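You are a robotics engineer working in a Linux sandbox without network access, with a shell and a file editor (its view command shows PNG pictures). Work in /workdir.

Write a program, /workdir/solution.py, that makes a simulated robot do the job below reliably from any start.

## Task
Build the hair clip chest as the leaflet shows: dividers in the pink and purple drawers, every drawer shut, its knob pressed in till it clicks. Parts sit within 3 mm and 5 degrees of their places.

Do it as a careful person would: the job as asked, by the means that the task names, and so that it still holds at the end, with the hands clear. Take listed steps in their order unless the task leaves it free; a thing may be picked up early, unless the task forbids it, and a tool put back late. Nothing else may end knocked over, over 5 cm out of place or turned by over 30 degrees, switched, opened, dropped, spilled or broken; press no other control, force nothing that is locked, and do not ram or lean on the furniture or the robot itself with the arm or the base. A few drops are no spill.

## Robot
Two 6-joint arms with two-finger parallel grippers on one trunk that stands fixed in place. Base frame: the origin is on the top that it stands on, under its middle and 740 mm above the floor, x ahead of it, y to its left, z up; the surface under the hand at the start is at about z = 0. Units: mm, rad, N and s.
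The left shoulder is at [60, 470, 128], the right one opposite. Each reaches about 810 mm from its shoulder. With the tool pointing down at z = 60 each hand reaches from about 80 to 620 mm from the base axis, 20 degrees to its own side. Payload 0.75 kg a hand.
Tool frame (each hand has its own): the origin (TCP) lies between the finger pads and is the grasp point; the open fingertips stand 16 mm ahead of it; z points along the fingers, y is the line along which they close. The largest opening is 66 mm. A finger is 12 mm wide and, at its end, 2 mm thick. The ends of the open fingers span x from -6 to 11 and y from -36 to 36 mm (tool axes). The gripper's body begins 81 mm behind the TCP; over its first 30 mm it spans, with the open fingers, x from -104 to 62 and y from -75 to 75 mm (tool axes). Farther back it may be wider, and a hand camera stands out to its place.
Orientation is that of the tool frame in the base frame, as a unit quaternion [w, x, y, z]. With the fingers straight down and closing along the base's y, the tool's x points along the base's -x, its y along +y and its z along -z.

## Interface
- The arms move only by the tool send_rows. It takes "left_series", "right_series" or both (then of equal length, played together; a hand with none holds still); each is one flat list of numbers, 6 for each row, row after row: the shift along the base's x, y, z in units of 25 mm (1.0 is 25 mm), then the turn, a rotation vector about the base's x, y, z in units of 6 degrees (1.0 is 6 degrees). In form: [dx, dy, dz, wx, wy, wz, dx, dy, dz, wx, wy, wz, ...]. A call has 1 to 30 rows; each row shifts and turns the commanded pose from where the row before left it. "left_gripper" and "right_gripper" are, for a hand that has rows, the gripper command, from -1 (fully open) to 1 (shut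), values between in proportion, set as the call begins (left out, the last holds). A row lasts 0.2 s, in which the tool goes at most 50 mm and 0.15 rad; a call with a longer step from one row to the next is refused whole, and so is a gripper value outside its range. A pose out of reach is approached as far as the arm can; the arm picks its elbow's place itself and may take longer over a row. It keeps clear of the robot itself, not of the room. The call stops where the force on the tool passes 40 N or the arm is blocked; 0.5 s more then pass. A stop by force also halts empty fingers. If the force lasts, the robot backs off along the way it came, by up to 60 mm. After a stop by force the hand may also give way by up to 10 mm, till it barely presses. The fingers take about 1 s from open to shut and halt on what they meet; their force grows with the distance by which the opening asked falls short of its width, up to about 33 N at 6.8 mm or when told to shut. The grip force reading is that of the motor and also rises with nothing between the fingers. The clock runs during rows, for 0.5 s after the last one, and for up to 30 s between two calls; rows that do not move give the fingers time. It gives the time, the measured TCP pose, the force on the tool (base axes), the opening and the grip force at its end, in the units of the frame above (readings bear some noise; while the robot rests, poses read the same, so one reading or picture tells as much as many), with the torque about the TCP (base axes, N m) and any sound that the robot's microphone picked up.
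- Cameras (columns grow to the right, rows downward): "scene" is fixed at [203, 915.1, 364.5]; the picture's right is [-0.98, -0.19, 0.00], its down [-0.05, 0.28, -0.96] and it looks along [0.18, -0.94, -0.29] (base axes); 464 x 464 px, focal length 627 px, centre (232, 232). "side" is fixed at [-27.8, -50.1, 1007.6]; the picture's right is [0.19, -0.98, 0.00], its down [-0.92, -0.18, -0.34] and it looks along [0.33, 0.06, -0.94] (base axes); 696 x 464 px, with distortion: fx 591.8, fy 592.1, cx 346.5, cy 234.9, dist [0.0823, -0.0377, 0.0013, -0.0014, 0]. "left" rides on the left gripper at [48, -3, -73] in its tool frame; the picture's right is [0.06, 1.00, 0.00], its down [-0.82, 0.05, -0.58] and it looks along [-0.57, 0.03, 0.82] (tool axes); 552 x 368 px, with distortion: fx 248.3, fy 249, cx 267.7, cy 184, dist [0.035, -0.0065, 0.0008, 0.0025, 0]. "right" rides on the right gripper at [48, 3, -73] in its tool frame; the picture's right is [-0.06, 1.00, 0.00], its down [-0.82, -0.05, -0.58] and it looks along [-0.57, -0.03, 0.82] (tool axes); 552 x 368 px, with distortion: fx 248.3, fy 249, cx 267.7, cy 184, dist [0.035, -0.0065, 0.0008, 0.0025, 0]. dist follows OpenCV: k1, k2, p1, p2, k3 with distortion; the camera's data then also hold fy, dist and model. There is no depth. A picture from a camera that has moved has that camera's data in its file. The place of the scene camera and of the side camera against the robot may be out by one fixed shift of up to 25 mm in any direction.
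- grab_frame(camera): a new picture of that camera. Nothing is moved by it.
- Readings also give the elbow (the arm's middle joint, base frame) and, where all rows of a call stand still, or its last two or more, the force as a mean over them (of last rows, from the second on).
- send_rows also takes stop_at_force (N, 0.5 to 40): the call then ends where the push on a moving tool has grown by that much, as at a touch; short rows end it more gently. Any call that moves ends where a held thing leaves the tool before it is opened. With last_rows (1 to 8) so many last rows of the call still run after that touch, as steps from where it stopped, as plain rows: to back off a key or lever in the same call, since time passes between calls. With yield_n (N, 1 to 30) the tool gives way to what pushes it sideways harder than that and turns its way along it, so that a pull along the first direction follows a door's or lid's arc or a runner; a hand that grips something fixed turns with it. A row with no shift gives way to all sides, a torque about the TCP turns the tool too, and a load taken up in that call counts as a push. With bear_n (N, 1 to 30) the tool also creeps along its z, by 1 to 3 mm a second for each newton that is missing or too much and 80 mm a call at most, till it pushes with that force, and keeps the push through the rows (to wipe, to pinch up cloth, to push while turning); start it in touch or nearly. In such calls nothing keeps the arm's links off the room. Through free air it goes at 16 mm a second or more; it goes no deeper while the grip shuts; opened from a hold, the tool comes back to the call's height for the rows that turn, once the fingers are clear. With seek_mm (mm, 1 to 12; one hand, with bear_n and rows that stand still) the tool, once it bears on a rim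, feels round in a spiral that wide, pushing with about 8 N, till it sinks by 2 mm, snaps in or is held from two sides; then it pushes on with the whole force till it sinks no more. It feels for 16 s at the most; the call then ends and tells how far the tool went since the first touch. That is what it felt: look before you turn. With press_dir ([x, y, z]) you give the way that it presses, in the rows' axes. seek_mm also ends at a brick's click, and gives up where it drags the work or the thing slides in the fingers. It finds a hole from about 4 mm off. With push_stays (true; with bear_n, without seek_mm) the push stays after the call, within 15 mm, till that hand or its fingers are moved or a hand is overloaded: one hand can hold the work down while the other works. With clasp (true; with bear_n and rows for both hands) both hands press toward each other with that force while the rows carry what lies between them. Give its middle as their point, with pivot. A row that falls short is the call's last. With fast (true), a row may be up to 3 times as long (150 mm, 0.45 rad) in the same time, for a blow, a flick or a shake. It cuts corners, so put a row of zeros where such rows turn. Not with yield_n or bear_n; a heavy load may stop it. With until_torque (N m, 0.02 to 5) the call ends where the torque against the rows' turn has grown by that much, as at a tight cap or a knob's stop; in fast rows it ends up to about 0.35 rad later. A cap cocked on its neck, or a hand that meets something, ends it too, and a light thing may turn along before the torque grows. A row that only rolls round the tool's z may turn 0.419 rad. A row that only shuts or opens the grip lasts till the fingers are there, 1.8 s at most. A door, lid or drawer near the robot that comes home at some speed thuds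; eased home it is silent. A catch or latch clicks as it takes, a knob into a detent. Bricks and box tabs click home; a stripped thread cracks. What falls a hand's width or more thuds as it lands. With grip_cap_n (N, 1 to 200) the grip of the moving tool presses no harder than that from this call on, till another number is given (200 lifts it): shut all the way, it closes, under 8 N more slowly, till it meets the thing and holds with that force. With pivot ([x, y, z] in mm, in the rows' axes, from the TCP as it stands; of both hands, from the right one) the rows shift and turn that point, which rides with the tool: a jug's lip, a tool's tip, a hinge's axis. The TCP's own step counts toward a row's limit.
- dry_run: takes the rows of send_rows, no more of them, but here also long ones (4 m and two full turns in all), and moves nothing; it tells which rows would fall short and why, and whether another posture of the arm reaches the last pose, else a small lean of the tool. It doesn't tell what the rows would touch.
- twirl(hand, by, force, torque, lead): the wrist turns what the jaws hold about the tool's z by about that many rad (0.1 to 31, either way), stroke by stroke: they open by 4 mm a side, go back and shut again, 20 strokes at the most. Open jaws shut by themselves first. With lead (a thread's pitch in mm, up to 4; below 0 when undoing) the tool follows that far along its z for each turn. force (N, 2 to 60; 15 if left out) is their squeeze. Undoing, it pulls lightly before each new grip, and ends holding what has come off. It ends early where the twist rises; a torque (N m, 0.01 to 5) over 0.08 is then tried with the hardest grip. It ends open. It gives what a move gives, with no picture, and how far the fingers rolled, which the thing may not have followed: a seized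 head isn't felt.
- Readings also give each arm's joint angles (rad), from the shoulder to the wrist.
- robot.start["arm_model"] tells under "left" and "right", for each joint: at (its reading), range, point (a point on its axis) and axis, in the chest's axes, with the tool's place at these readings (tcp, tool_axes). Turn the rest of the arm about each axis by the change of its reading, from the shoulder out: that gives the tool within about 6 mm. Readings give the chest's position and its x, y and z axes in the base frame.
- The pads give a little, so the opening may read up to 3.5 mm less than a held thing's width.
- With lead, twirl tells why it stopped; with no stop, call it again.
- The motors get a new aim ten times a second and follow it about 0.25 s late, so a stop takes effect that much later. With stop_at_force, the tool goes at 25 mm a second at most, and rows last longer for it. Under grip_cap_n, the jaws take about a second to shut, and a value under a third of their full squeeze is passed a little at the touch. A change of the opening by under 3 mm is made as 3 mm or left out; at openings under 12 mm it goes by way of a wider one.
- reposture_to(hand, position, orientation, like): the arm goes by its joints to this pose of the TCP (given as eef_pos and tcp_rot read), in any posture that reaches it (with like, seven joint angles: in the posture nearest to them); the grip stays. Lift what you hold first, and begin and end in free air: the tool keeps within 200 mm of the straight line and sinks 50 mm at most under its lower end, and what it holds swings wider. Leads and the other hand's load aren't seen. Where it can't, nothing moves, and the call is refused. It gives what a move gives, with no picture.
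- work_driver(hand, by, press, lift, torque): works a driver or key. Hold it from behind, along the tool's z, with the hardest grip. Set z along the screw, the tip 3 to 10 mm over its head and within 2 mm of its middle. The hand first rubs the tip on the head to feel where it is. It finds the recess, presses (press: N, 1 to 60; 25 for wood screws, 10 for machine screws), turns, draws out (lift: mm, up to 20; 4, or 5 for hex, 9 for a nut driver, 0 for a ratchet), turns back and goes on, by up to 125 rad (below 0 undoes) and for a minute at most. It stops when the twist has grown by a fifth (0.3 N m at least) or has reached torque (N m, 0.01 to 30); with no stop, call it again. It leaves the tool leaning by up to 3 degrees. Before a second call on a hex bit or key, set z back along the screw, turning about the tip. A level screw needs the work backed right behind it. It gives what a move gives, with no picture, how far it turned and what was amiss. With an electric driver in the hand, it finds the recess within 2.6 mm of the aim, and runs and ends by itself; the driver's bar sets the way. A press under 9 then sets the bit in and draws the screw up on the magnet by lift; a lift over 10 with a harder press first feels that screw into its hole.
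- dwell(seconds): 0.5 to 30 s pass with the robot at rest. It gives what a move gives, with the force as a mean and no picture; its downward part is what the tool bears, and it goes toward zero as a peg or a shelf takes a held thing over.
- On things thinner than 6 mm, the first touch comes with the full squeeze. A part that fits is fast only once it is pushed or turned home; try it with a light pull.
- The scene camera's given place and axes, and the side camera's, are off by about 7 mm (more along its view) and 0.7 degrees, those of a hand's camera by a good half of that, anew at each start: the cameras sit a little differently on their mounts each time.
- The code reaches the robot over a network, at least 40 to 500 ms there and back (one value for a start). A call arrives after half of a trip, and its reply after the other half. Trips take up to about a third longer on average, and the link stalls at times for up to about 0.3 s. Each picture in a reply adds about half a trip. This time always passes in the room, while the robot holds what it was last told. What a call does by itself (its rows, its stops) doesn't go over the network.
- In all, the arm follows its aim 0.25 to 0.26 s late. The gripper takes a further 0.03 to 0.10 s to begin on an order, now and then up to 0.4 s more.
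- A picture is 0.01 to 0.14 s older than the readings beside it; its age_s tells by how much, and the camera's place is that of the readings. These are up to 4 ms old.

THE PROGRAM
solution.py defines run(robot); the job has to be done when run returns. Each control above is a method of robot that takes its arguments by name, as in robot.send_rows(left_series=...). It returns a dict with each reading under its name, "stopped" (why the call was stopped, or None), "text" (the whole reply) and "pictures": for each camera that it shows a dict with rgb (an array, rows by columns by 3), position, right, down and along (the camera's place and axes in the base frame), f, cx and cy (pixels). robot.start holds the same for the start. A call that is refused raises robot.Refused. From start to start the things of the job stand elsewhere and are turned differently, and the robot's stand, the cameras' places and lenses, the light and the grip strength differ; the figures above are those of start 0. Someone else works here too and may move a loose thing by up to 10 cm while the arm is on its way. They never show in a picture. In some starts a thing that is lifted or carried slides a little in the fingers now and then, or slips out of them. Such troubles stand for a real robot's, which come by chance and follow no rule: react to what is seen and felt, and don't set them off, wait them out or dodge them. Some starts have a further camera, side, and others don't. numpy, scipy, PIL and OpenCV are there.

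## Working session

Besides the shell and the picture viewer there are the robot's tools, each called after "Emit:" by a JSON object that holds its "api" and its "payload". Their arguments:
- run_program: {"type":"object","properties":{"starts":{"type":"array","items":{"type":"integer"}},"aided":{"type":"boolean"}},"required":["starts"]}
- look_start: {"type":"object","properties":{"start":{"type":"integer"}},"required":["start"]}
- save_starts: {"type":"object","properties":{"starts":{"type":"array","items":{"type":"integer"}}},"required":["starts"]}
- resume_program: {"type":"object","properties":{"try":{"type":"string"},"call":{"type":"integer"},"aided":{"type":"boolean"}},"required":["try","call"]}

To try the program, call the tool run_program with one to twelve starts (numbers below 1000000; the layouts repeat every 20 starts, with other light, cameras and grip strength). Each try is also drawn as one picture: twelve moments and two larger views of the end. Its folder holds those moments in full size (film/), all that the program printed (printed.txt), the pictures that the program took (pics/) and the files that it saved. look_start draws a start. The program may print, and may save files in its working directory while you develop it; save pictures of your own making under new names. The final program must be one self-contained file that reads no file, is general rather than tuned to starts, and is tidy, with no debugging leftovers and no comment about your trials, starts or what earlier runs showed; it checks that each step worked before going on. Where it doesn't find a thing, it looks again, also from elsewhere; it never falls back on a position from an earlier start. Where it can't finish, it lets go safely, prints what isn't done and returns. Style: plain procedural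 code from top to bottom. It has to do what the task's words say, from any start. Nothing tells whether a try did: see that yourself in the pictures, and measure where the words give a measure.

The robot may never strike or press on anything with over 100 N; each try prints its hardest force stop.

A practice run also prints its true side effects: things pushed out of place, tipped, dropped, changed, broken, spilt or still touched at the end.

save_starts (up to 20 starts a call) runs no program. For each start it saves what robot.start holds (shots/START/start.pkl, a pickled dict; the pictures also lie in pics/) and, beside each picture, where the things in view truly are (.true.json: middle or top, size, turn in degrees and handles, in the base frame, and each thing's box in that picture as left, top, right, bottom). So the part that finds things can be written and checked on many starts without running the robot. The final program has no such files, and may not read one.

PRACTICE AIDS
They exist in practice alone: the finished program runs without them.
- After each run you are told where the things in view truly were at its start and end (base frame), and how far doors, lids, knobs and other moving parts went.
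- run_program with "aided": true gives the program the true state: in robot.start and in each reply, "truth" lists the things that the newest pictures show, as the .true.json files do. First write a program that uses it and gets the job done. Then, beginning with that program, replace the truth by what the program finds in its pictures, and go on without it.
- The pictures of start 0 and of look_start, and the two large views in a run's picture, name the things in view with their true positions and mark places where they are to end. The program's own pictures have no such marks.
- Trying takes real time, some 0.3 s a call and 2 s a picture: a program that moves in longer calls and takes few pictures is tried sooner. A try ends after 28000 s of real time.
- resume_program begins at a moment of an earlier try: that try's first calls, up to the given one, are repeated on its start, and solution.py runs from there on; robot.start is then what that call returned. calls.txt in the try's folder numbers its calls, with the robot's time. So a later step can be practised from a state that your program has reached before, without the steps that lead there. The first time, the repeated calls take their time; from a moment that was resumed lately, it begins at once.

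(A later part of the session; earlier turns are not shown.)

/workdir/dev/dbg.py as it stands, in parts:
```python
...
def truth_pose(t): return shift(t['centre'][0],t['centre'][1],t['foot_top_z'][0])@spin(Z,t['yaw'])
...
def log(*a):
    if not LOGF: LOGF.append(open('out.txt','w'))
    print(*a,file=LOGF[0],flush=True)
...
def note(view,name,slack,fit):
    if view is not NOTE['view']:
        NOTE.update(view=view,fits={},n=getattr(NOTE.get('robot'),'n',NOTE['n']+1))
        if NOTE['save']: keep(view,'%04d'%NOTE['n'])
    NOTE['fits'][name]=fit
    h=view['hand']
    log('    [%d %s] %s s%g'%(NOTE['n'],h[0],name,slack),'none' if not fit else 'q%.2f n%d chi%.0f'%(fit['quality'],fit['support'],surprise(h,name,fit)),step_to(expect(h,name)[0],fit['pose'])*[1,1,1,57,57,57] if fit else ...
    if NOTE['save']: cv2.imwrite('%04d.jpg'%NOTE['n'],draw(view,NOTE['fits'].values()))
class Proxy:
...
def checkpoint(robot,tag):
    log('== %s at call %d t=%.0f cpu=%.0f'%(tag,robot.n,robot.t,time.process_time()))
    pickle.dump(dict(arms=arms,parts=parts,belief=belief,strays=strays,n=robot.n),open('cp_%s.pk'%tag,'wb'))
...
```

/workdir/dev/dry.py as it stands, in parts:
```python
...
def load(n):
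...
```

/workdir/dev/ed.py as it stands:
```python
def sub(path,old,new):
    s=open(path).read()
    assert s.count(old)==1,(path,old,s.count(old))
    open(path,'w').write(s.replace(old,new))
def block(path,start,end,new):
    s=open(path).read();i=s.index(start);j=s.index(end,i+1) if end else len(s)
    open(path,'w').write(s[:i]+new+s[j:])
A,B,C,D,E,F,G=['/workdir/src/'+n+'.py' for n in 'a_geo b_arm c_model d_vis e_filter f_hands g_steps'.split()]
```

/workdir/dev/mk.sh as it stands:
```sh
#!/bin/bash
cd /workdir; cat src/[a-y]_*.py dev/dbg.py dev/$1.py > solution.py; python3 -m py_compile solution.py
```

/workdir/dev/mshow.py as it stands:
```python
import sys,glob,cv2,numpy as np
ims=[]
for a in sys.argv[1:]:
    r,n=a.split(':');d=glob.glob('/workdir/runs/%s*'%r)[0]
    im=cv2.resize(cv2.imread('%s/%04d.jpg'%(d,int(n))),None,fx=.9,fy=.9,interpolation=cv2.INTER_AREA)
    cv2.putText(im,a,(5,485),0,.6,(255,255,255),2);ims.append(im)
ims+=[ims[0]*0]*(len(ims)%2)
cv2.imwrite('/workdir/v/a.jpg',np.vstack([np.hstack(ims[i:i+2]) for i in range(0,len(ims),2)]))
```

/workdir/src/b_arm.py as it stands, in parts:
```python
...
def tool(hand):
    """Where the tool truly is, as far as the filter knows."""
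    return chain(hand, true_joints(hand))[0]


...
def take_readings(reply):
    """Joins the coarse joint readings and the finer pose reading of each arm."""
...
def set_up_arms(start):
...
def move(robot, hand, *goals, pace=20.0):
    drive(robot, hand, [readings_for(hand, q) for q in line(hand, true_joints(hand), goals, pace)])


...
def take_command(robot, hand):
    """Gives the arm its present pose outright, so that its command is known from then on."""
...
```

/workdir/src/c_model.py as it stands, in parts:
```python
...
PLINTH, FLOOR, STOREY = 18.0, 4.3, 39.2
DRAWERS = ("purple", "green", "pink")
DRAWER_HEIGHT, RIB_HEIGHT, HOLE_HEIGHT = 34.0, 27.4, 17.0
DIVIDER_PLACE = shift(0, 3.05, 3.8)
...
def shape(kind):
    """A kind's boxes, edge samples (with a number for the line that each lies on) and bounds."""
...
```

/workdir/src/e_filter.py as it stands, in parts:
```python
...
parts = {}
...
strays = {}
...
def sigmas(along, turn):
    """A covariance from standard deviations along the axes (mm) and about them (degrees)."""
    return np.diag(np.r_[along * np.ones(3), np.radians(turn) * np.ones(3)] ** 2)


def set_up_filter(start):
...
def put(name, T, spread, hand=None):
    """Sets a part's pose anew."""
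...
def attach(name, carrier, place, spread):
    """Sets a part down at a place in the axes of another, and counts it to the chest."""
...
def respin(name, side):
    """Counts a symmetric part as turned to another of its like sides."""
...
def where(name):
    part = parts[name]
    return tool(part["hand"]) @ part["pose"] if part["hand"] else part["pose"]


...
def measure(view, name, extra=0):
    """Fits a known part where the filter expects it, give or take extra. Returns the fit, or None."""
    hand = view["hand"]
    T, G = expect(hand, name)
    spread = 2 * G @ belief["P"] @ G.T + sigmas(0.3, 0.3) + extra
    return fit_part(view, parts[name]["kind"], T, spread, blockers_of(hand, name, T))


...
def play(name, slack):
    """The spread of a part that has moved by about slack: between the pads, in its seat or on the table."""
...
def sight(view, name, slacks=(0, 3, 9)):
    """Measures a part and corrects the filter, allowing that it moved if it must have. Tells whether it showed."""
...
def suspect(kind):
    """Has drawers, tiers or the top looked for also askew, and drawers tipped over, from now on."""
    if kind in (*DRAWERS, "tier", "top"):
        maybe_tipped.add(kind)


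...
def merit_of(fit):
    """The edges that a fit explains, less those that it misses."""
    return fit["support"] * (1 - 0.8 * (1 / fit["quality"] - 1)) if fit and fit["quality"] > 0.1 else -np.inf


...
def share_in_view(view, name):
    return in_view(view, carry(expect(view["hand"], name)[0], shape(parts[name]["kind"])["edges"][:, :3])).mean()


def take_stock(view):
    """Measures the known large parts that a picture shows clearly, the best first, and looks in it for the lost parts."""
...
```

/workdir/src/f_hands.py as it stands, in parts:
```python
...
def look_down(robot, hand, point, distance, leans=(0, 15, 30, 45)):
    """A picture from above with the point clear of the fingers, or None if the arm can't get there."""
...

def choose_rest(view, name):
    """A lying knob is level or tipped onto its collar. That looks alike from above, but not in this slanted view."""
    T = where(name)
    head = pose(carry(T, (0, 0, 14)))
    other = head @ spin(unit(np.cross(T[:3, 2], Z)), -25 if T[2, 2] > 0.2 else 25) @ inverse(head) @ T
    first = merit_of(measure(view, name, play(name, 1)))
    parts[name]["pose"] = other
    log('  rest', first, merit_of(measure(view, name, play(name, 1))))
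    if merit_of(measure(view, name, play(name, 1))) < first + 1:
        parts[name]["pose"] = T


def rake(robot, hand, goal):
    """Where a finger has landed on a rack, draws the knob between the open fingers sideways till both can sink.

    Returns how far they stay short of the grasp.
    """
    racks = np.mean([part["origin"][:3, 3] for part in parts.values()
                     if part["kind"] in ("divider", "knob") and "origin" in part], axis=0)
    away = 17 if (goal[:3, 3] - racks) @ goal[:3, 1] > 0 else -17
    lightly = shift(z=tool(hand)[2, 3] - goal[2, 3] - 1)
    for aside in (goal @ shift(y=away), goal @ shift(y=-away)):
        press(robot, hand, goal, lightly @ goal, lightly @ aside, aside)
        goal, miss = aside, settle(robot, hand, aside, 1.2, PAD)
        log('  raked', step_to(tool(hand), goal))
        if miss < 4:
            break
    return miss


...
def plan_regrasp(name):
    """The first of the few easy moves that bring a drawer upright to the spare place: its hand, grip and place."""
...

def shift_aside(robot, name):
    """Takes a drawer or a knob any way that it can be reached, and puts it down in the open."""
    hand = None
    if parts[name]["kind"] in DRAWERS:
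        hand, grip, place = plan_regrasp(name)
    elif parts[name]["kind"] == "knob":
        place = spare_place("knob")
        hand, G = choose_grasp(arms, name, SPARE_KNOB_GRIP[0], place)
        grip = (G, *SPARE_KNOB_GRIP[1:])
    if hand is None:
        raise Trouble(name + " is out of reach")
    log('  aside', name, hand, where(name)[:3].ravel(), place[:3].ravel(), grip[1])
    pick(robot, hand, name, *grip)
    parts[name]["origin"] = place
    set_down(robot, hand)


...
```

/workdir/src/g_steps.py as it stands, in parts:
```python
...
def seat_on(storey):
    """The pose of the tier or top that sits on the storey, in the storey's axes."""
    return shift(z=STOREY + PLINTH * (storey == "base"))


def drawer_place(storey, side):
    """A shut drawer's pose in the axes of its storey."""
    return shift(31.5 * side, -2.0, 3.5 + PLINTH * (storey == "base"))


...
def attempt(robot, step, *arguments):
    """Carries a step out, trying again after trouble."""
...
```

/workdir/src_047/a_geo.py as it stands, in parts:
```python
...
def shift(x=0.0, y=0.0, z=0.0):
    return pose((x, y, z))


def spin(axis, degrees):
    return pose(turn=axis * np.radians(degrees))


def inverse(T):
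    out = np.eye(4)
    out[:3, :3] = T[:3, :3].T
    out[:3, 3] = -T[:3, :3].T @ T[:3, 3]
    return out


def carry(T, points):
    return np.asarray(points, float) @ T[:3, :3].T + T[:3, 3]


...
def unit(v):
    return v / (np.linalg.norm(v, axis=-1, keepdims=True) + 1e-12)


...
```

```bash
cd /workdir; cat runs/047_start127/printed.txt; ls runs/047_start127 shots | head -50; sed -n '335,360p' runs/047_start127/calls.txt | cut -c1-200; wc -l runs/047_start127/calls.txt; cat dev/tp1.py; sed -n 1,140p src/b_arm.py
```

```text
Trouble: stopped in row 11 (right hand): the held thing left the tool; the commanded pose is now the measured one
Trouble: no loose pink part is to be seen
Trouble: no loose pink part is to be seen
Trouble: no loose pink part is to be seen
Trouble: no loose pink part is to be seen
Not done: pink drawers, their dividers, top, knobs
runs/047_start127:
calls.txt
film
film.png
pics
printed.txt
solution.py

shots:
0
1
10
11
12
127
13
14
15
16
17
18
19
2
3
4
5
6
7
8
9
335 680.6 s grab_frame
336 682.9 s send_rows
337 684.2 s send_rows
338 685.5 s send_rows
339 686.9 s send_rows
340 689.0 s send_rows
341 691.3 s send_rows
342 694.1 s send_rows
343 695.9 s send_rows
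344 696.8 s reposture_to
345 698.5 s dwell
346 700.2 s send_rows
347 701.1 s reposture_to
348 703.5 s send_rows
349 706.0 s send_rows
350 706.2 s grab_frame
351 711.4 s send_rows
352 711.6 s grab_frame
353 717.8 s send_rows
354 718.0 s grab_frame
355 721.2 s send_rows
356 724.0 s send_rows
357 725.7 s send_rows
358 725.9 s grab_frame
359 729.2 s send_rows
360 729.4 s grab_frame
540 runs/047_start127/calls.txt
exec(open('/workdir/dev/lib.py').read())
log=lambda *a:None
d=pickle.load(open('/workdir/runs/046_start101/cp_14.pk','rb'))
for a,k in((arms,'arms'),(parts,'parts'),(belief,'belief')): a.clear();a.update(d[k])
name=loose('pink')[0]
for o in loose('pink')[1:]: parts[o]['lost']=True
_st=strain;CA={}
def strain(h,*P):
    k=(h,P[0].round(3).tobytes())
    if k not in CA: CA[k]=_st(h,*P)
    return CA[k]
def code(T): return 'U' if T[2,2]>.7 else 'D' if T[2,2]<-.7 else 'E' if abs(T[2,1])>.7 else 'S'
for ri,rest in list(enumerate([shift(),TIPPED_RESTS[0],TIPPED_RESTS[1],TIPPED_RESTS[1]@spin(Z,180),TIPPED_RESTS[2]]))[int(sys.argv[1])::2]:
    for xy in ((282,-500),(300,-250),(430,-330),(200,-100)):
        out=[];t=time.time()
        for yaw in range(0,360,60):
            parts[name]['pose']=shift(*xy)@spin(Z,yaw)@rest;s=''
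            for _ in range(5):
                t1=time.time();h,g,p=plan_regrasp(name);t1=time.time()-t1
                if h is None: s+='-';break
                s+=h[0]+code(p)+str(g[1]);parts[name]['pose']=p
                if code(p)=='U' and abs(wrap(heading(p)-heading(where('base'))))<5: break
            out.append(s)
        print(code(rest),xy,out,round((time.time()-t)/6,1),flush=True)


# ---------------------------------------------------------------- arms

JOINTS = [0, 1, 3, 4, 5, 6]
STIFFNESS = np.array([230.0, 280.0, 270.0, 48.0, 80.0, 10.0])
LOCAL_ERROR = 0.0013
WALL_Y = -550.0
arms = {}
sounds = []


def chain(hand, q):
    """The tool's pose, and the joints' axes and places, at the joint angles q."""
    arm = arms[hand]
    T = shift(z=arm["trunk"])
    axes, places = np.zeros((6, 3)), np.zeros((6, 3))
    for j in range(6):
        axes[j] = T[:3, :3] @ arm["axes"][j]
        places[j] = carry(T, arm["places"][j])
        joint = pose(turn=arm["axes"][j] * (q[j] - arm["home"][j]))
        joint[:3, 3] = arm["places"][j] - joint[:3, :3] @ arm["places"][j]
        T = T @ joint
    return T @ arm["tool"], axes, places


def jacobian(hand, q):
    """The tool's pose, and how the joints shift and turn it in its own axes."""
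    T, axes, places = chain(hand, q)
    return T, np.r_[(np.cross(axes, T[:3, 3] - places) @ T[:3, :3]).T, (axes @ T[:3, :3]).T]


def weight_torque(hand, q):
    """Roughly what the arm's own weight puts on each joint, in N m."""
    T, axes, p = chain(hand, q)
    masses = [(1, 0.79, (p[1] + 2 * p[2]) / 3), (2, 0.32, (p[2] + p[3]) / 2), (3, 0.41, (p[3] + p[4]) / 2),
              (4, 0.12, (p[4] + p[5]) / 2), (5, 0.7, carry(T, (-10, 0, -110)))]
    torque = np.zeros(6)
    for link, mass, middle in masses:
        torque[:link + 1] += mass * 0.00981 * (np.cross(middle - p, -Z) * axes).sum(1)[:link + 1]
    return torque


def local_share(hand, q):
    """How much of the joint error found at the last look still holds at q."""
    return 0.93 * np.exp(-norm(q - arms[hand]["looked"]) / 0.6)


def joint_error(hand, q):
    arm = arms[hand]
    return arm["offset"] + arm["flex"] * weight_torque(hand, q) + arm["local"] * local_share(hand, q)


def true_joints(hand):
    return arms[hand]["q"] + joint_error(hand, arms[hand]["q"])


def tool(hand):
    """Where the tool truly is, as far as the filter knows."""
    return chain(hand, true_joints(hand))[0]


def solve(hand, goal, q=None):
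    """Joint angles that put the tool at goal (near q if given), or None."""
    if q is None:
        reach = carry(goal, (0, 0, -200)) - arms[hand]["places"][0]
        sign = arms[hand]["axes"][0][2]
        q = np.array([np.arctan2(reach[1], reach[0]) * sign, 0.1, 1.5, 0.0, 1.4, 0.0])
        across = inverse(chain(hand, q)[0]) @ goal
        roll = np.arctan2(across[1, 0] - across[0, 1], across[0, 0] + across[1, 1])
        q[5] = roll * jacobian(hand, q)[1][5, 5]
    q = q.copy()
    for _ in range(40):
        T, J = jacobian(hand, q)
        step = np.linalg.lstsq(J, step_to(T, goal), rcond=1e-7)[0]
        q += step / max(1.0, np.abs(step).max() / 0.3)
        if np.abs(step).max() < 1e-5:
            q[5] = (q[5] + np.pi) % (2 * np.pi) - np.pi
            return q if norm(step_to(T, goal)) < 0.1 else None
    return None


def read_pose(reply, hand):
    w, x, y, z = reply[hand + "_tcp_rot"]
    return pose(reply[hand + "_eef_pos"], Rotation.from_quat([x, y, z, w]).as_rotvec())


def take_readings(reply):
    """Joins the coarse joint readings and the finer pose reading of each arm."""
    for hand, arm in arms.items():
        q = np.array(reply[hand + "_joint angles"])[JOINTS]
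        T, J = jacobian(hand, q)
        weight = 1 / np.array([0.13] * 3 + [0.0008] * 3)
        A = np.r_[J * weight[:, None], np.eye(6) / 0.0006]
        b = np.r_[step_to(T, read_pose(reply, hand)) * weight, np.zeros(6)]
        arm["q"] = q + np.linalg.lstsq(A, b, rcond=None)[0]
        arm["width"] = reply[hand + "_width"]
    sounds.extend(text for text in reply["text"].split("\n") if text.startswith("heard"))


def set_up_arms(start):
    for hand in ("left", "right"):
        model = start["arm_model"][hand]
        tip = pose(model["tcp"], turn_of(np.array(model["tool_axes"]).T))
        arms[hand] = dict(axes=unit(np.array(model["axis"])[JOINTS]), places=np.array(model["point"])[JOINTS],
                          home=np.array(model["at"])[JOINTS], limits=np.array(model["range"])[JOINTS],
                          tool=tip, trunk=round(start["chest position"][2]), offset=np.zeros(6), flex=np.zeros(6),
                          local=np.zeros(6), looked=np.zeros(6), trim=np.zeros(6), way_out=[], leaning=None)
    take_readings(start)


def friction(hand, q):
    """The middle and the half width of the lead that the command needs to move each joint."""
    load = weight_torque(hand, q)[1]
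    middle = np.array([0, -0.002 - 0.003 * load, -0.0055, 0, -0.001, 0]) + arms[hand]["trim"]
    return middle, np.array([0.0025, 0.0085 + 0.0015 * abs(load), 0.0075, 0.0025, 0.004, 0.0025])


def send_rows(robot, hand, series, **options):
    """One call. A stop or a row that falls short leaves the command in doubt, and is trouble."""
    reply = robot.send_rows(**{hand + "_series": series}, **options)
    take_readings(reply)
    if reply["stopped"] or "out of reach" in reply["text"]:
        arms[hand]["command"] = chain(hand, arms[hand]["q"])[0]
        raise Trouble(reply["stopped"] or "the arm fell short")


def send(robot, hand, commands):
    """Sends joint commands as rows of tool steps."""
    arm = arms[hand]
    rows, last = [], arm["command"]
    for q in commands:
        T = chain(hand, q)[0]
        row = np.r_[(T[:3, 3] - last[:3, 3]) / 25, np.degrees(turn_of(T @ inverse(last))) / 6]
        pieces = int(max(norm(row[:3]) / 1.9, norm(row[3:]) / 1.35)) + 1
        rows += [row / pieces] * pieces
        last = T
    arm["command"] = last
    for first in range(0, len(rows), 30):
        send_rows(robot, hand, [float(v) for v in np.ravel(rows[first:first + 30])])
```

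Emit:
{"api": "save_starts", "payload": {"starts": [127]}}

```text
shots/127: start.pkl, pics/000_scene.true.json, pics/000_right.true.json, pics/000_left.true.json, pics/000_side.true.json
```

```bash
cd /workdir; cat > dev/x9.py <<'E'
def run(robot):
    now=robot.start
    robot=Proxy(robot,345);s0=pickle.load(open('/workdir/shots/127/start.pkl','rb'))
    set_up_arms(s0);set_up_filter(s0);take_readings(robot.dwell(seconds=.5))
    for h in arms: take_command(robot,h)
    for h in arms: move(robot,h,shift(z=20)@tool(h))
    robot.grab_frame(camera='scene')
    for t in robot.truth: log(t['name'],t['centre'],t['yaw'],t['foot_top_z'])
    b=[t for t in robot.truth if 'base' in t['name']][0]
    put('base',truth_pose(b),sigmas(np.array([2,2,.5]),np.array([.2,.2,.7])));parts['base']['built']=True
    shape('base')['edges']=shape('base')['edges'][shape('base')['edges'][:,2]>PLINTH+.1]
    attach('tier 1','base',seat_on('base'),sigmas(.3,.25));attach('tier 2','tier 1',seat_on('tier 1'),sigmas(.3,.25))
    for c,s in(('purple','base'),('green','tier 1')):
        for k,side in((1,-1),(2,1)): attach('%s %d'%(c,k),s,drawer_place(s,side),sigmas(.4,.3))
    for k in(1,2): attach('divider %d'%k,'purple %d'%k,DIVIDER_PLACE,sigmas(.4,.7))
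    n_in=sum('pink' in t['name'] and t['centre'][2]>100 for t in robot.truth)
    if n_in: attach('pink 1','tier 2',drawer_place('tier 2',-1),sigmas(.4,.3))
    for h in arms:
        for d in (260,180,120):
            v=look_down(robot,h,where('tier 2')[:3,3],d)
            if v: log(h,d,sight(v,'tier 2',(0,)))
    for h,y in(('left',370),('left',215),('right',-215),('right',-370)):
        v=look_down(robot,h,(318,y,0),220,(-10,5,20,35))
        if v: take_stock(v)
    strays['pink']=np.array([300.,-330,0]);suspect('pink')
    checkpoint(robot,'tipped')
    try:
        for side in (-1,1)[n_in:]:
            d=attempt(robot,put_drawer,'pink','tier 2',side);attempt(robot,shut_drawer,d,'tier 2',side);checkpoint(robot,'d%d'%side)
    except Trouble: print('FAILED')
    attempt(robot,clear_hands)
E
bash dev/mk.sh x9
```

```text
(no output)
```

Emit:
{"api": "resume_program", "payload": {"try": "047_start127", "call": 347, "aided": true}}

```text
start 127: the program ran to its end; ended at 1029 s after 115 calls; force stops 0; side effects: none; picture: runs/053_start127/film.png
truly, at the start (base frame, mm): clip chest base middle [382.0, 32.0, 32.0], turned -167.0 degrees; chest tier middle [307.0, 385.0, 27.0], turned -90.0 degrees; chest tier middle [439.0, 385.0, 27.0], turned -90.0 degrees; chest top middle [454.0, 228.0, 22.0], turned -90.0 degrees; purple chest drawer middle [421.0, -237.0, 21.0], turned -91.0 degrees; white drawer divider middle [366.0, 283.0, 19.0], turned 0.0 degrees; purple chest drawer middle [303.0, -148.0, 21.0], turned -91.0 degrees; white drawer divider middle [366.0, 248.0, 19.0], turned 0.0 degrees; green chest drawer middle [299.0, -320.0, 21.0], turned -91.0 degrees; green chest drawer middle [423.0, -151.0, 21.0], turned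 -91.0 degrees; pink chest drawer middle [301.0, -234.0, 21.0], turned -91.0 degrees; white drawer divider middle [366.0, 213.0, 19.0], turned 0.0 degrees; pink chest drawer middle [419.0, -323.0, 21.0], turned -91.0 degrees; white drawer divider middle [366.0, 178.0, 19.0], turned 0.0 degrees; drawer knob middle [275.0, 270.0, 16.0], turned 90.0 degrees; drawer knob middle [275.0, 230.0, 16.0], turned 90.0 degrees
truly, at the end (base frame, mm): clip chest base middle [344.0, 4.0, 32.0], turned -90.0 degrees; chest tier middle [343.0, 4.0, 80.0], turned -90.0 degrees; chest tier middle [343.0, 4.0, 119.0], turned -90.0 degrees; chest top middle [454.0, 228.0, 22.0], turned -90.0 degrees; purple chest drawer middle [342.0, -28.0, 39.0], turned -90.0 degrees; white drawer divider middle [366.0, 283.0, 19.0], turned 0.0 degrees; purple chest drawer middle [341.0, 36.0, 39.0], turned -90.0 degrees; white drawer divider middle [366.0, 248.0, 19.0], turned 0.0 degrees; green chest drawer middle [341.0, -28.0, 78.0], turned -90.0 degrees; green chest drawer middle [341.0, 35.0, 78.0], turned -90.0 degrees; pink chest drawer middle [341.0, 35.0, 117.0], turned -90.0 degrees; white drawer divider middle [345.0, -28.0, 40.0], turned -90.0 degrees; pink chest drawer middle [197.0, 8.0, 47.0], turned 0.0 degrees; white drawer divider middle [344.0, 36.0, 40.0], turned 90.0 degrees; drawer knob middle [275.0, 270.0, 16.0], turned 90.0 degrees; drawer knob middle [275.0, 230.0, 16.0], turned 90.0 degrees
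Trouble: pink 2 is not where it was
Trouble: pink 2 is not where it was
Trouble: pink 2 is not where it was
Trouble: pink 2 is not where it was
Trouble: pink 2 is not where it was
FAILED
```

```bash
cd /workdir; grep -v "fr [di] \|settle" runs/053_start127/out.txt | sed -n '/== tipped/,$p' | cut -c1-190 | head -110
```

```text
== tipped at call 377 t=770 cpu=12
    [379 r] pink 2 s-1 q0.97 n40 chi1 [ 0.39  5.89  6.18 -0.54 -0.3   0.01]
    [381 r] pink 2 s-1 q0.88 n86 chi1 [ 2.64 11.25  5.16 -0.02 -0.98  0.  ]
  plan 9.535674208394244 10 93
  aside pink 2 right [   1.     -0.08   -0.02  286.17   -0.08   -1.      0.   -505.9    -0.02    0.     -1.     29.5 ] [  1.    -0.     0.   194.93  -0.     0.     1.   -13.97  -0.    -1.   
    [383 r] pink 2 s0 q0.88 n85 chi2 [-0.12  0.64  0.71  0.05  0.09  0.  ]
    [385 r] pink 2 s0 q0.83 n87 chi1 [ 0.35 -0.2  -0.04  0.2  -0.01 -0.06]
  pick miss pink 2 [ 0.34 -0.6   0.53 -0.16 -0.06 -0.27]
    [396 r] pink 2 s-1 q0.88 n42 chi0 [ 1.18  3.2   0.11  0.27 -0.09  0.76]
    [398 r] pink 2 s-1 q0.87 n56 chi0 [-0.91  2.72 -0.17 -0.86 -0.02  1.48]
  plan 5.845847827409652 2 75
  aside pink 2 right [ -1.     0.03   0.   199.85  -0.     0.01  -1.    23.94  -0.03  -1.    -0.01  44.42] [  1.     0.     0.   194.34  -0.     1.    -0.    52.87  -0.     0.     1.     0.2
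    [400 r] pink 2 s0 q0.49 n88 chi54 [ 3.68 -0.31  1.16  1.    0.38 -2.49]
    [400 r] pink 2 s3 q0.49 n88 chi54 [ 3.65 -0.31  1.16  1.    0.44 -2.47]
    [400 r] pink 2 s9 q0.49 n88 chi54 [ 3.65 -0.3   1.16  1.    0.44 -2.47]
    [402 r] pink 2 s0 q0.49 n80 chi47 [ 3.02 -0.35  0.71  0.88  0.59 -2.29]
    [402 r] pink 2 s3 q0.49 n80 chi47 [ 2.96 -0.35  0.73  0.89  0.71 -2.26]
    [402 r] pink 2 s9 q0.50 n80 chi48 [ 2.95 -0.36  0.75  0.91  0.72 -2.26]
TROUBLE pink 2 is not where it was
    [409 r] pink 2 s-1 q0.90 n48 chi0 [0.25 3.55 0.92 0.6  0.   0.5 ]
    [411 r] pink 2 s-1 q0.84 n56 chi0 [-0.49  1.58 -0.1  -0.36 -0.04 -0.14]
  plan 5.7809445964165 2 75
  aside pink 2 right [ -1.    -0.     0.   198.1   -0.     0.01  -1.    23.39   0.    -1.    -0.01  45.64] [  1.     0.     0.   194.33  -0.     1.    -0.    52.87  -0.     0.     1.     0.2
    [413 r] pink 2 s0 q0.50 n91 chi9 [ 1.34  0.2   0.34  0.47  0.36 -0.92]
    [413 r] pink 2 s3 q0.50 n91 chi9 [ 1.31  0.2   0.33  0.46  0.42 -0.9 ]
    [413 r] pink 2 s9 q0.50 n91 chi9 [ 1.3   0.2   0.34  0.47  0.42 -0.9 ]
    [415 r] pink 2 s0 q0.49 n79 chi8 [ 1.42  0.39  0.23  0.43  0.42 -0.89]
    [415 r] pink 2 s3 q0.49 n79 chi9 [ 1.38  0.39  0.23  0.43  0.5  -0.86]
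    [415 r] pink 2 s9 q0.49 n79 chi9 [ 1.36  0.38  0.24  0.43  0.52 -0.86]
TROUBLE pink 2 is not where it was
    [422 r] pink 2 s-1 q0.91 n48 chi0 [0.22 3.47 0.88 0.63 0.03 0.47]
    [424 r] pink 2 s-1 q0.88 n57 chi0 [-0.59  1.91 -0.11 -0.93 -0.04  1.49]
  plan 5.846572154856188 2 75
  aside pink 2 right [ -1.     0.03   0.   199.94  -0.     0.02  -1.    24.1   -0.03  -1.    -0.02  45.35] [  1.     0.     0.   194.31  -0.     1.    -0.    52.87  -0.     0.     1.     0.2
    [426 r] pink 2 s0 q0.51 n89 chi50 [ 3.06 -0.06  1.04  0.97  0.43 -2.61]
    [426 r] pink 2 s3 q0.51 n90 chi50 [ 3.02 -0.    1.    0.98  0.54 -2.55]
    [426 r] pink 2 s9 q0.51 n90 chi50 [ 3.01 -0.    1.01  0.99  0.57 -2.55]
    [428 r] pink 2 s0 q0.50 n80 chi41 [ 3.42 -0.51  0.53  0.7   0.21 -2.47]
    [428 r] pink 2 s3 q0.51 n80 chi42 [ 3.35 -0.54  0.54  0.71  0.36 -2.43]
    [428 r] pink 2 s9 q0.50 n80 chi42 [ 3.34 -0.56  0.55  0.71  0.36 -2.44]
TROUBLE pink 2 is not where it was
    [436 r] pink 2 s-1 q0.90 n48 chi0 [0.22 2.75 0.7  0.73 0.01 0.46]
    [438 r] pink 2 s-1 q0.83 n55 chi0 [ 1.18  1.14 -1.21 -0.55 -0.05 -0.31]
  plan 5.784791269594255 2 75
  aside pink 2 right [ -1.    -0.01   0.   198.03  -0.     0.01  -1.    23.93   0.01  -1.    -0.01  46.35] [  1.     0.     0.   194.3   -0.     1.    -0.    52.86  -0.     0.     1.     0.2
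    [440 r] pink 2 s0 q0.47 n83 chi4 [ 1.12  0.02  0.36  0.46  0.22 -0.65]
    [440 r] pink 2 s3 q0.48 n84 chi4 [ 1.1   0.01  0.37  0.47  0.26 -0.63]
    [440 r] pink 2 s9 q0.48 n84 chi4 [ 1.09  0.02  0.37  0.48  0.27 -0.63]
    [442 r] pink 2 s0 q0.51 n79 chi4 [ 1.43  0.4   0.27  0.38  0.09 -0.78]
    [442 r] pink 2 s3 q0.51 n79 chi4 [ 1.41  0.33  0.31  0.37  0.14 -0.75]
    [442 r] pink 2 s9 q0.51 n79 chi4 [ 1.41  0.44  0.26  0.39  0.15 -0.75]
TROUBLE pink 2 is not where it was
    [449 r] pink 2 s-1 q0.89 n48 chi0 [0.16 1.87 0.49 0.84 0.01 0.45]
    [451 r] pink 2 s-1 q0.89 n57 chi0 [-0.33  0.98 -0.03 -1.04 -0.01  1.56]
  plan 5.845154789555358 2 75
  aside pink 2 right [ -1.     0.03   0.   200.05  -0.     0.02  -1.    24.16  -0.03  -1.    -0.02  46.18] [  1.     0.     0.   194.29  -0.     1.    -0.    52.86  -0.     0.     1.     0.3
    [453 r] pink 2 s0 q0.52 n92 chi41 [ 3.22 -0.67  0.17  0.79  0.21 -2.56]
    [453 r] pink 2 s3 q0.52 n92 chi41 [ 3.18 -0.66  0.16  0.79  0.29 -2.54]
    [453 r] pink 2 s9 q0.52 n92 chi41 [ 3.18 -0.66  0.16  0.79  0.3  -2.54]
    [455 r] pink 2 s0 q0.49 n78 chi41 [ 3.3  -0.65  0.39  0.88  0.47 -2.46]
    [455 r] pink 2 s3 q0.49 n78 chi43 [ 3.21 -0.62  0.42  0.92  0.65 -2.41]
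    [455 r] pink 2 s9 q0.49 n78 chi43 [ 3.19 -0.64  0.43  0.92  0.67 -2.41]
TROUBLE pink 2 is not where it was
```

View /workdir/runs/053_start127/film.png

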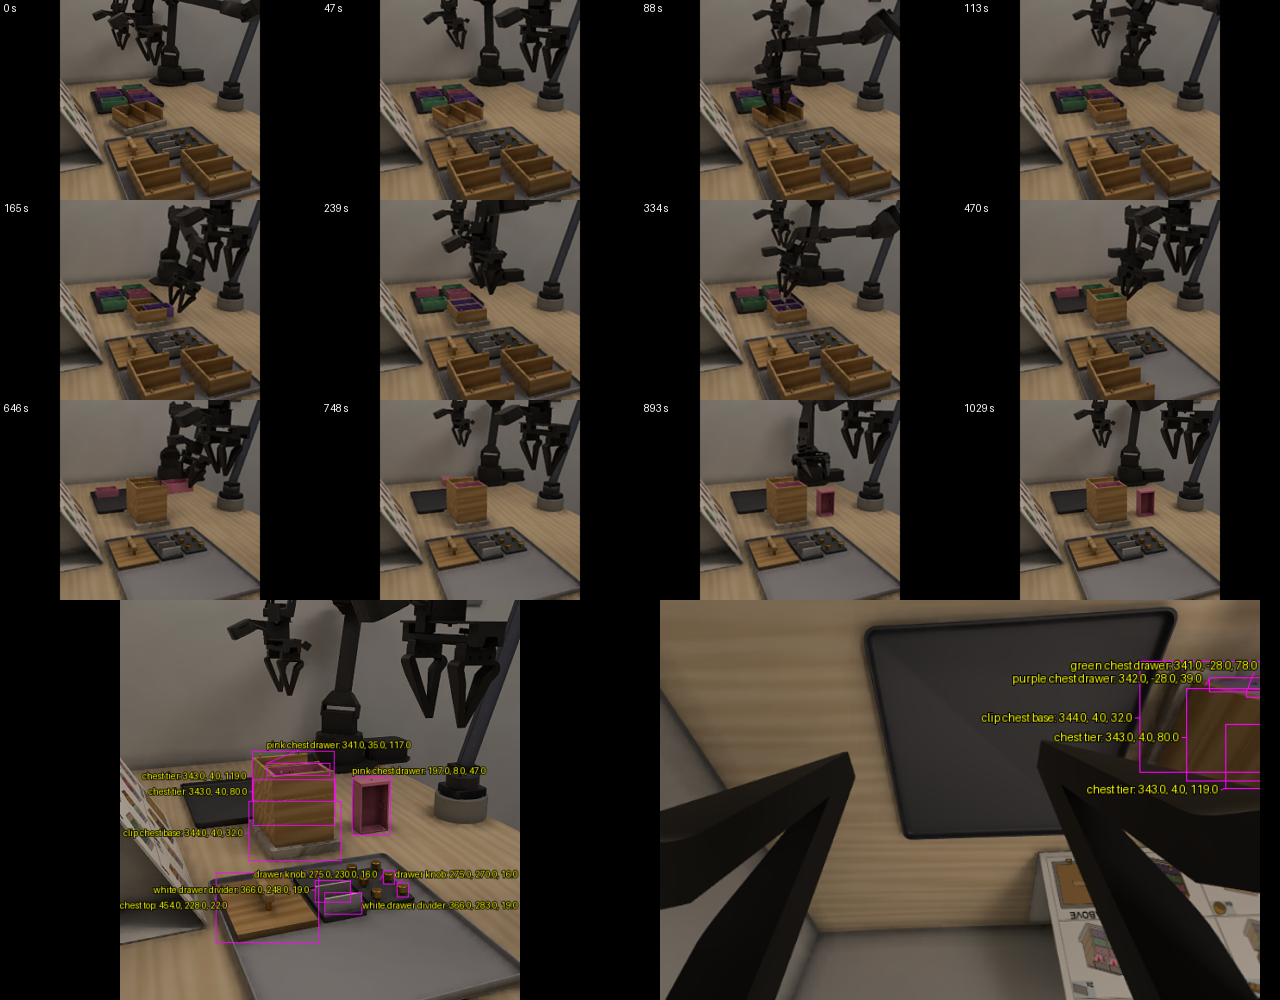

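```bash
cd /workdir; python3 dev/mshow.py 053_start127:381 053_start127:396 053_start127:398 053_start127:400
```

```text
(no output)
```

View /workdir/v/a.jpg

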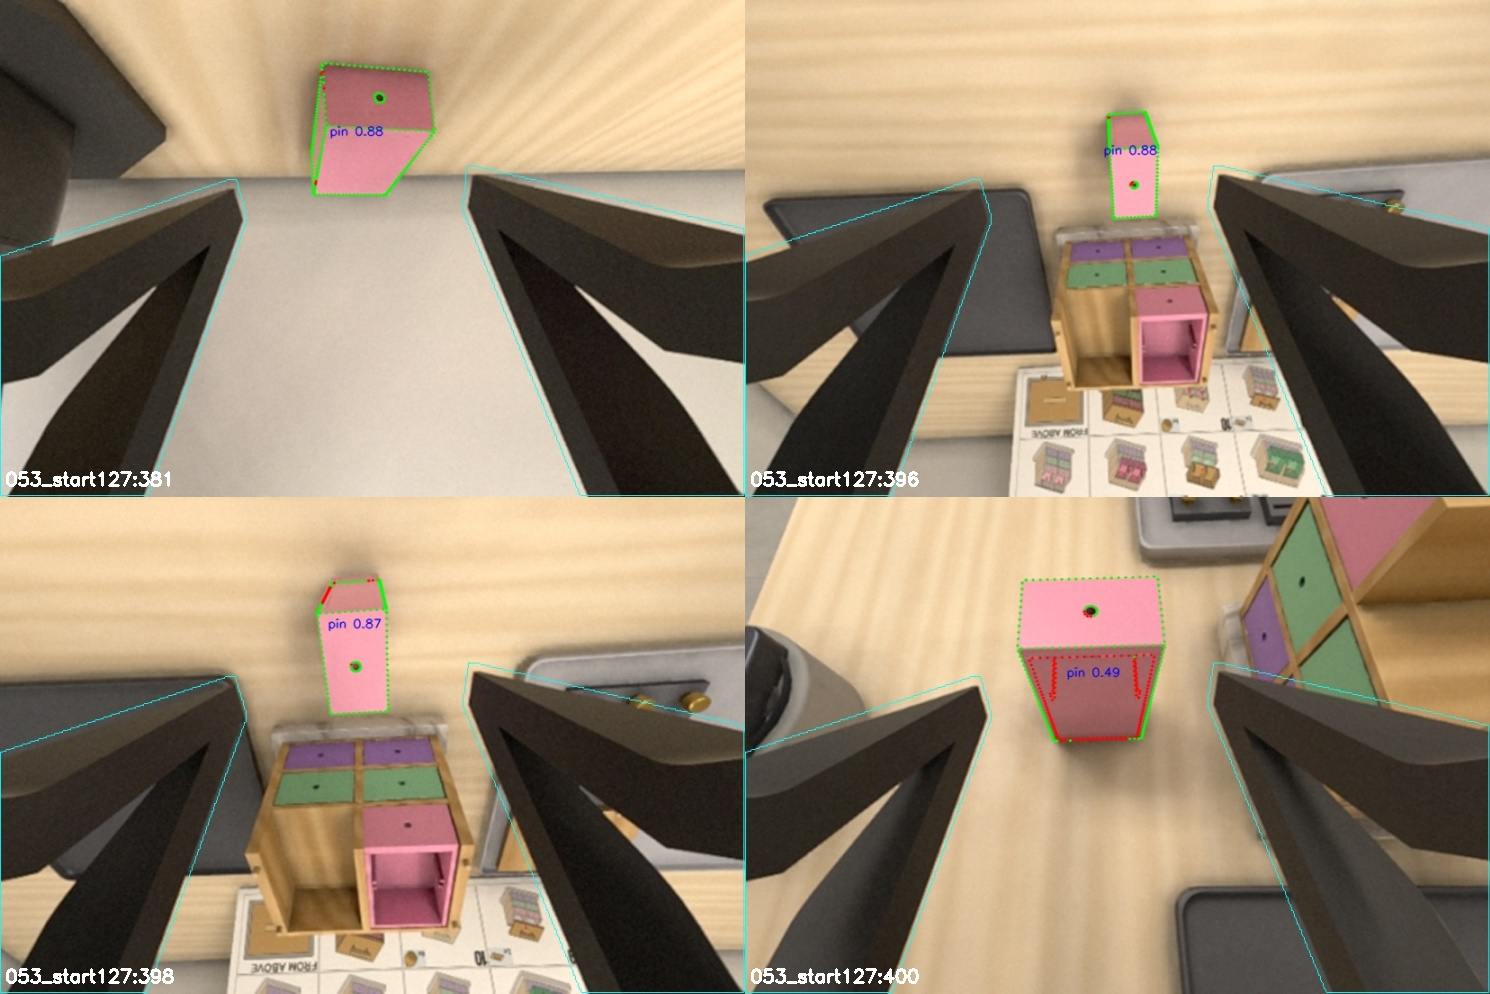

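```bash
cd /workdir; python3 - <<'E'
exec(open('dev/ed.py').read())
block(F,'def choose_rest','def rake','''def choose_rest(view, name):
    """Tells rests apart that look alike from above: a knob level or on its collar, a drawer facing this way or that."""
    T = where(name)
    if parts[name]["kind"] == "knob":
        middle, turns, margin = shift(z=14), [spin(unit(np.cross(Z, T[2, :3])), -25 if T[2, 2] > 0.2 else 25)], 1
    else:
        middle, turns, margin = shift(z=DRAWER_HEIGHT / 2), [spin(axis, 180) for axis in (X, Y, Z)], 6
    best, merit = shift(), merit_of(measure(view, name, play(name, 1))) + margin
    for side in [middle @ turn @ inverse(middle) for turn in turns]:
        respin(name, side)
        other = merit_of(measure(view, name, play(name, 1)))
        log('  rest', merit, other)
        respin(name, inverse(side))
        if other > merit:
            best, merit = side, other
    respin(name, best)


''')
sub(F,'''def shift_aside(robot, name):''','''def look_from_beside(robot, name):
    """Makes sure which way a tipped drawer faces."""
    T = where(name)
    middle, way = carry(T, (0, 0, DRAWER_HEIGHT / 2)), 80 * unit((T[:3, 1] + T[:3, 2]) * (X + Y))
    for point in sorted((middle + way, middle - way), key=lambda point: point[0] + 0.3 * abs(point[1])):
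        view = look_down(robot, "left" if middle[1] > 100 else "right", point, 200)
        if view and share_in_view(view, name) > 0.7:
            note(view, name, 0, measure(view, name))
            choose_rest(view, name)
            return


def shift_aside(robot, name):''')
sub(F,'''    if parts[name]["kind"] in DRAWERS:
        hand, grip, place = plan_regrasp(name)
''','''    if parts[name]["kind"] in DRAWERS:
        if where(name)[2, 2] < 0.7:
            look_from_beside(robot, name)
        hand, grip, place = plan_regrasp(name)
''')
s=open('dev/x9.py').read()
s=s.replace("attach('pink 1','tier 2',drawer_place('tier 2',-1)","attach('pink 1','tier 2',drawer_place('tier 2',-1)")
E
bash dev/mk.sh x9
```

```text
(no output)
```

Emit:
{"api": "resume_program", "payload": {"try": "047_start127", "call": 347, "aided": true}}

```text
start 127: the program ran to its end; ended at 986 s after 109 calls; force stops 0; side effects: none; picture: runs/054_start127/film.png
truly, at the start (base frame, mm): clip chest base middle [382.0, 32.0, 32.0], turned -167.0 degrees; chest tier middle [307.0, 385.0, 27.0], turned -90.0 degrees; chest tier middle [439.0, 385.0, 27.0], turned -90.0 degrees; chest top middle [454.0, 228.0, 22.0], turned -90.0 degrees; purple chest drawer middle [421.0, -237.0, 21.0], turned -91.0 degrees; white drawer divider middle [366.0, 283.0, 19.0], turned 0.0 degrees; purple chest drawer middle [303.0, -148.0, 21.0], turned -91.0 degrees; white drawer divider middle [366.0, 248.0, 19.0], turned 0.0 degrees; green chest drawer middle [299.0, -320.0, 21.0], turned -91.0 degrees; green chest drawer middle [423.0, -151.0, 21.0], turned -91.0 degrees; pink chest drawer middle [301.0, -234.0, 21.0], turned -91.0 degrees; white drawer divider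 middle [366.0, 213.0, 19.0], turned 0.0 degrees; pink chest drawer middle [419.0, -323.0, 21.0], turned -91.0 degrees; white drawer divider middle [366.0, 178.0, 19.0], turned 0.0 degrees; drawer knob middle [275.0, 270.0, 16.0], turned 90.0 degrees; drawer knob middle [275.0, 230.0, 16.0], turned 90.0 degrees
truly, at the end (base frame, mm): clip chest base middle [344.0, 4.0, 32.0], turned -90.0 degrees; chest tier middle [343.0, 4.0, 80.0], turned -90.0 degrees; chest tier middle [343.0, 4.0, 119.0], turned -90.0 degrees; chest top middle [454.0, 228.0, 22.0], turned -90.0 degrees; purple chest drawer middle [342.0, -28.0, 39.0], turned -90.0 degrees; white drawer divider middle [366.0, 283.0, 19.0], turned 0.0 degrees; purple chest drawer middle [341.0, 36.0, 39.0], turned -90.0 degrees; white drawer divider middle [366.0, 248.0, 19.0], turned 0.0 degrees; green chest drawer middle [341.0, -28.0, 78.0], turned -90.0 degrees; green chest drawer middle [341.0, 35.0, 78.0], turned -90.0 degrees; pink chest drawer middle [341.0, 35.0, 117.0], turned -90.0 degrees; pink chest drawer middle [191.0, 56.0, 17.0], turned -135.0 degrees; drawer knob middle [275.0, 270.0, 16.0], turned 90.0 degrees; drawer knob middle [275.0, 230.0, 16.0], turned 90.0 degrees; drawer knob middle [275.0, 190.0, 16.0], turned 90.0 degrees; drawer knob middle [313.0, 270.0, 16.0], turned 90.0 degrees
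Trouble: a pose is out of reach
Trouble: a pose is out of reach
Trouble: a pose is out of reach
Trouble: a pose is out of reach
Trouble: a pose is out of reach
FAILED
```

```bash
cd /workdir; grep -v "fr [di] \|settle" runs/054_start127/out.txt | sed -n '/== tipped/,$p' | cut -c1-230 | head -70; sed -n 140,285p src/b_arm.py
```

```text
== tipped at call 377 t=768 cpu=10
    [379 r] pink 2 s-1 q0.97 n40 chi1 [ 0.39  5.53  5.87 -0.57 -0.36  0.01]
    [381 r] pink 2 s-1 q0.88 n86 chi1 [ 2.75 11.67  5.38  0.03 -0.93  0.02]
    [383 r] pink 2 s0 q0.83 n68 chi3 [ 0.01  1.62 -0.13 -0.73  0.2   0.1 ]
  rest 63.965887106334684 21.26675283706281
  rest 63.965887106334684 24.25993787661821
  rest 63.965887106334684 59.611350940861115
  plan 9.535259087577952 10 93
  aside pink 2 right [   1.     -0.08   -0.02  287.05   -0.08   -1.      0.   -504.88   -0.02    0.     -1.     29.32] [  1.    -0.    -0.   194.95   0.     0.     1.   -13.71  -0.    -1.     0.    47.06] 56
    [385 r] pink 2 s0 q0.87 n83 chi3 [ 0.05  1.1   0.74  0.06  0.25 -0.01]
    [387 r] pink 2 s0 q0.85 n89 chi2 [ 0.15 -0.45  0.1   0.22 -0.1  -0.08]
  pick miss pink 2 [-0.38 -0.29  0.65 -0.09 -0.12 -0.32]
    [398 r] pink 2 s-1 q0.90 n43 chi0 [-1.57  3.88 -0.42 -0.55  0.06  1.05]
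    [400 r] pink 2 s-1 q0.87 n56 chi0 [-0.89  3.02 -0.16 -0.85 -0.04  1.19]
    [402 r] pink 2 s0 q0.62 n52 chi25 [ 1.53  0.3  -3.58  0.16  0.82 -0.69]
  rest 32.65753362284958 44.690089949992114
  rest 44.690089949992114 47.86299261357618
  rest 47.86299261357618 22.90489817515642
  plan 5.7771888819931245 7 10
  aside pink 2 left [  1.     0.02  -0.01 198.62   0.01   0.01   1.   -12.95   0.02  -1.     0.01  43.64] [ -0.71   0.71   0.   194.08  -0.71  -0.71  -0.    53.04   0.    -0.     1.     0.15] 56
    [405 l] pink 2 s0 q0.80 n123 chi13 [-4.28 -0.96 -1.15 -0.35  0.93  1.39]
    [407 l] pink 2 s0 q0.76 n125 chi6 [-0.8  -0.38 -0.12 -0.25  0.23  0.14]
  pick miss pink 2 [-0.61  0.41  0.15  0.5   0.1  -0.09]
    [422 r] pink 2 s-1 q0.81 n89 chi0 [-1.45 -1.23 -2.69 -0.89  0.15  0.08]
    [424 r] pink 2 s-1 q0.87 n151 chi0 [ 0.16  2.22 -4.18 -0.48 -0.03 -0.16]
TROUBLE a pose is out of reach
    [430 r] pink 2 s-1 q0.87 n139 chi0 [-0.86  1.   -4.64 -0.34 -0.18 -0.  ]
TROUBLE a pose is out of reach
    [436 r] pink 2 s-1 q0.86 n142 chi0 [-0.77  0.86 -4.   -0.45 -0.19  0.01]
TROUBLE a pose is out of reach
    [443 r] pink 2 s-1 q0.85 n139 chi0 [-0.69  0.81 -3.66 -0.29 -0.2   0.  ]
TROUBLE a pose is out of reach
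    [449 r] pink 2 s-1 q0.84 n141 chi0 [ 0.38  0.84 -2.65 -0.64 -0.14 -0.8 ]
TROUBLE a pose is out of reach
        send_rows(robot, hand, [float(v) for v in np.ravel(rows[first:first + 30])])


def drive(robot, hand, path, origin=None):
    """Follows a path of joint readings, leading each joint by its friction, and relaxes at the end.

    In free air, what is missed at the end trims the next command. A path from a given origin may touch things.
    """
    arm = arms[hand]
    commands, last = [], arm["q"] if origin is None else origin
    for q in path:
        middle, half = friction(hand, q)
        sense = np.sign(q - last) * (np.abs(q - last) > 2e-4)
        last = np.where(sense != 0, q, last)
        commands.append(q + middle + sense * half)
    send(robot, hand, commands + [commands[-1]] * 2 + [path[-1] + middle])
    if origin is None:
        log('    fr d', hand, *np.r_[path[-1], sense, (path[-1] - arm["q"]) * 1000, arm["trim"] * 1000].round(2))
        arm["trim"] += 0.6 * np.clip(path[-1] - arm["q"], -0.01, 0.01) * (sense != 0)


def inch(robot, hand, miss):
    """Makes up a small miss (tool axes) with waist, elbow and wrist. The command only shifts, which it does exactly."""
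    arm = arms[hand]
    q, J = arm["q"], jacobian(hand, arm["q"])[1]
    moved, idle = [0, 2, 4], [1, 3, 5]
    step = np.zeros(6)
    step[moved] = np.linalg.solve(J[:3, moved].T @ J[:3, moved] + 900 * np.eye(3), J[:3, moved].T @ miss)
    sense = np.sign(step) * (np.abs(step) * np.linalg.norm(J[:3], axis=0) > 0.15)
    middle, half = friction(hand, q)
    now = solve(hand, arm["command"], q)
    commands = []
    for lead in (sense * half, sense * half, 0):
        change = q + step + middle + lead - now
        turn = J[3:, moved] @ change[moved]
        change[idle] = -np.linalg.solve(J[3:, idle].T @ J[3:, idle] + 0.01 * np.eye(3), J[3:, idle].T @ turn)
        commands.append(now + change)
    send(robot, hand, commands)
    log('    fr i', hand, *np.r_[q, sense, (q + step - arm["q"]) * 1000, arm["trim"] * 1000].round(2))
    arm["trim"] += 0.8 * np.clip(q + step - arm["q"], -0.006, 0.006) * (sense != 0)


def readings_for(hand, q):
    """What the joints read when they truly stand at q."""
    return q - joint_error(hand, q - arms[hand]["offset"])


def line(hand, q, goals, pace):
    """True joint angles along straight lines from q through the goals, at most pace mm apart."""
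    path = []
    for goal in goals:
        T = chain(hand, q)[0]
        turn = step_to(T, goal)[3:]
        count = int(max(norm(goal[:3, 3] - T[:3, 3]), norm(turn) * 250) / pace) + 1
        for f in np.arange(1, count + 1) / count:
            between = T @ pose(turn=turn * f)
            between[:3, 3] += (goal[:3, 3] - T[:3, 3]) * f
            q = solve(hand, between, q)
            if q is None:
                raise Trouble("a pose on the way is out of reach")
            path.append(q)
    return path


def move(robot, hand, *goals, pace=20.0):
    drive(robot, hand, [readings_for(hand, q) for q in line(hand, true_joints(hand), goals, pace)])


def press(robot, hand, *goals, pace=2.0):
    """Aims at the goals in turn, from the first on. The soft joints give about 1 mm for each N."""
    q = solve(hand, goals[0], true_joints(hand))
    if q is None:
        raise Trouble("a pose is out of reach")
    drive(robot, hand, [readings_for(hand, p) for p in line(hand, q, goals[1:], pace)], readings_for(hand, q))


def bear(robot, hand, q, start, end):
    """With the tool resting on something at the readings q, changes its push (N, base axes) from start to end."""
    T, J = jacobian(hand, q)
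    middle, half = friction(hand, q)
    forces = np.linspace(start, end, int(norm(end - start) / 2.5) + 2)[1:]
    leads = np.r_[forces, forces[-1:]] @ T[:3, :3] @ J[:3] / 1000 / STIFFNESS
    send(robot, hand, q + middle + leads + np.clip(leads / 2, -half, half))


def wipe(robot, hand, step, force):
    """Shifts the tool by a small step while it pushes with the force (both in base axes)."""
    q = arms[hand]["q"]
    T, J = jacobian(hand, q)
    middle, half = friction(hand, q)
    change = np.linalg.solve(J, np.r_[step @ T[:3, :3], 0, 0, 0])
    lead = force @ T[:3, :3] @ J[:3] / 1000 / STIFFNESS
    lead += middle + np.clip(half * change / 0.002 + lead / 2, -half, half)
    send(robot, hand, [q + lead + change * f for f in np.r_[np.linspace(0, 1, int(norm(step)) + 2), 1]])


def strain(hand, *poses):
    """How near the poses bring the arm to its limits: 0 when at ease, infinite when out of reach."""
    total, limits = 0.0, arms[hand]["limits"]
    for T in poses:
        q = solve(hand, T)
        if q is None:
            return np.inf
        reading, elbow = readings_for(hand, q), chain(hand, q)[2][2]
        room = np.r_[reading - limits[:, 0], limits[:, 1] - reading, reading[2] - 0.45, reading[4] - 0.1,
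                     (elbow[1] - WALL_Y - 45) / 100]
        if room.min() < 0.08:
            return np.inf
        total += (np.maximum(0, 1 - room / 0.45) ** 2).sum()
    return total


def settle(robot, hand, goal, within=0.5, point=(0, 0, 0)):
    """Brings a point of the tool to where the goal has it, unless something is in the way. Returns how far off it is."""
    trim, last = arms[hand]["trim"].copy(), np.inf
    for tries in range(8):
        miss = carry(inverse(tool(hand)) @ goal, point) - point
        log('    settle', miss)
        if norm(miss) > 3 and norm(miss - last) < 1.2:
            arms[hand]["trim"] = trim
            break
        if norm(miss) < within + 0.04 * tries ** 2 or tries == 7:
            break
        if norm(miss) > 2.5 or norm(step_to(tool(hand), goal)[3:]) > 0.012:
            move(robot, hand, goal)
        else:
            inch(robot, hand, miss)
        last = miss
    return norm(miss)


def set_grip(robot, hand, width):
    """Asks for an opening in mm, 0 for the full squeeze, and waits for the fingers."""
    if abs(arms[hand]["width"] - width) > 2:
        rows = 1 + int(abs(arms[hand]["width"] - width) / 16)
        send_rows(robot, hand, [0.0] * 6 * rows, **{hand + "_gripper": 1 - width / 33})


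def take_command(robot, hand):
    """Gives the arm its present pose outright, so that its command is known from then on."""
    q = arms[hand]["q"]
    T = chain(hand, q + friction(hand, q)[0])[0]
    x, y, z, w = Rotation.from_matrix(T[:3, :3]).as_quat()
    take_readings(robot.reposture_to(hand=hand, position=T[:3, 3].tolist(), orientation=[w, x, y, z],
                                     like=np.insert(q, 2, 0.0).tolist()))
    arms[hand]["command"] = T
```

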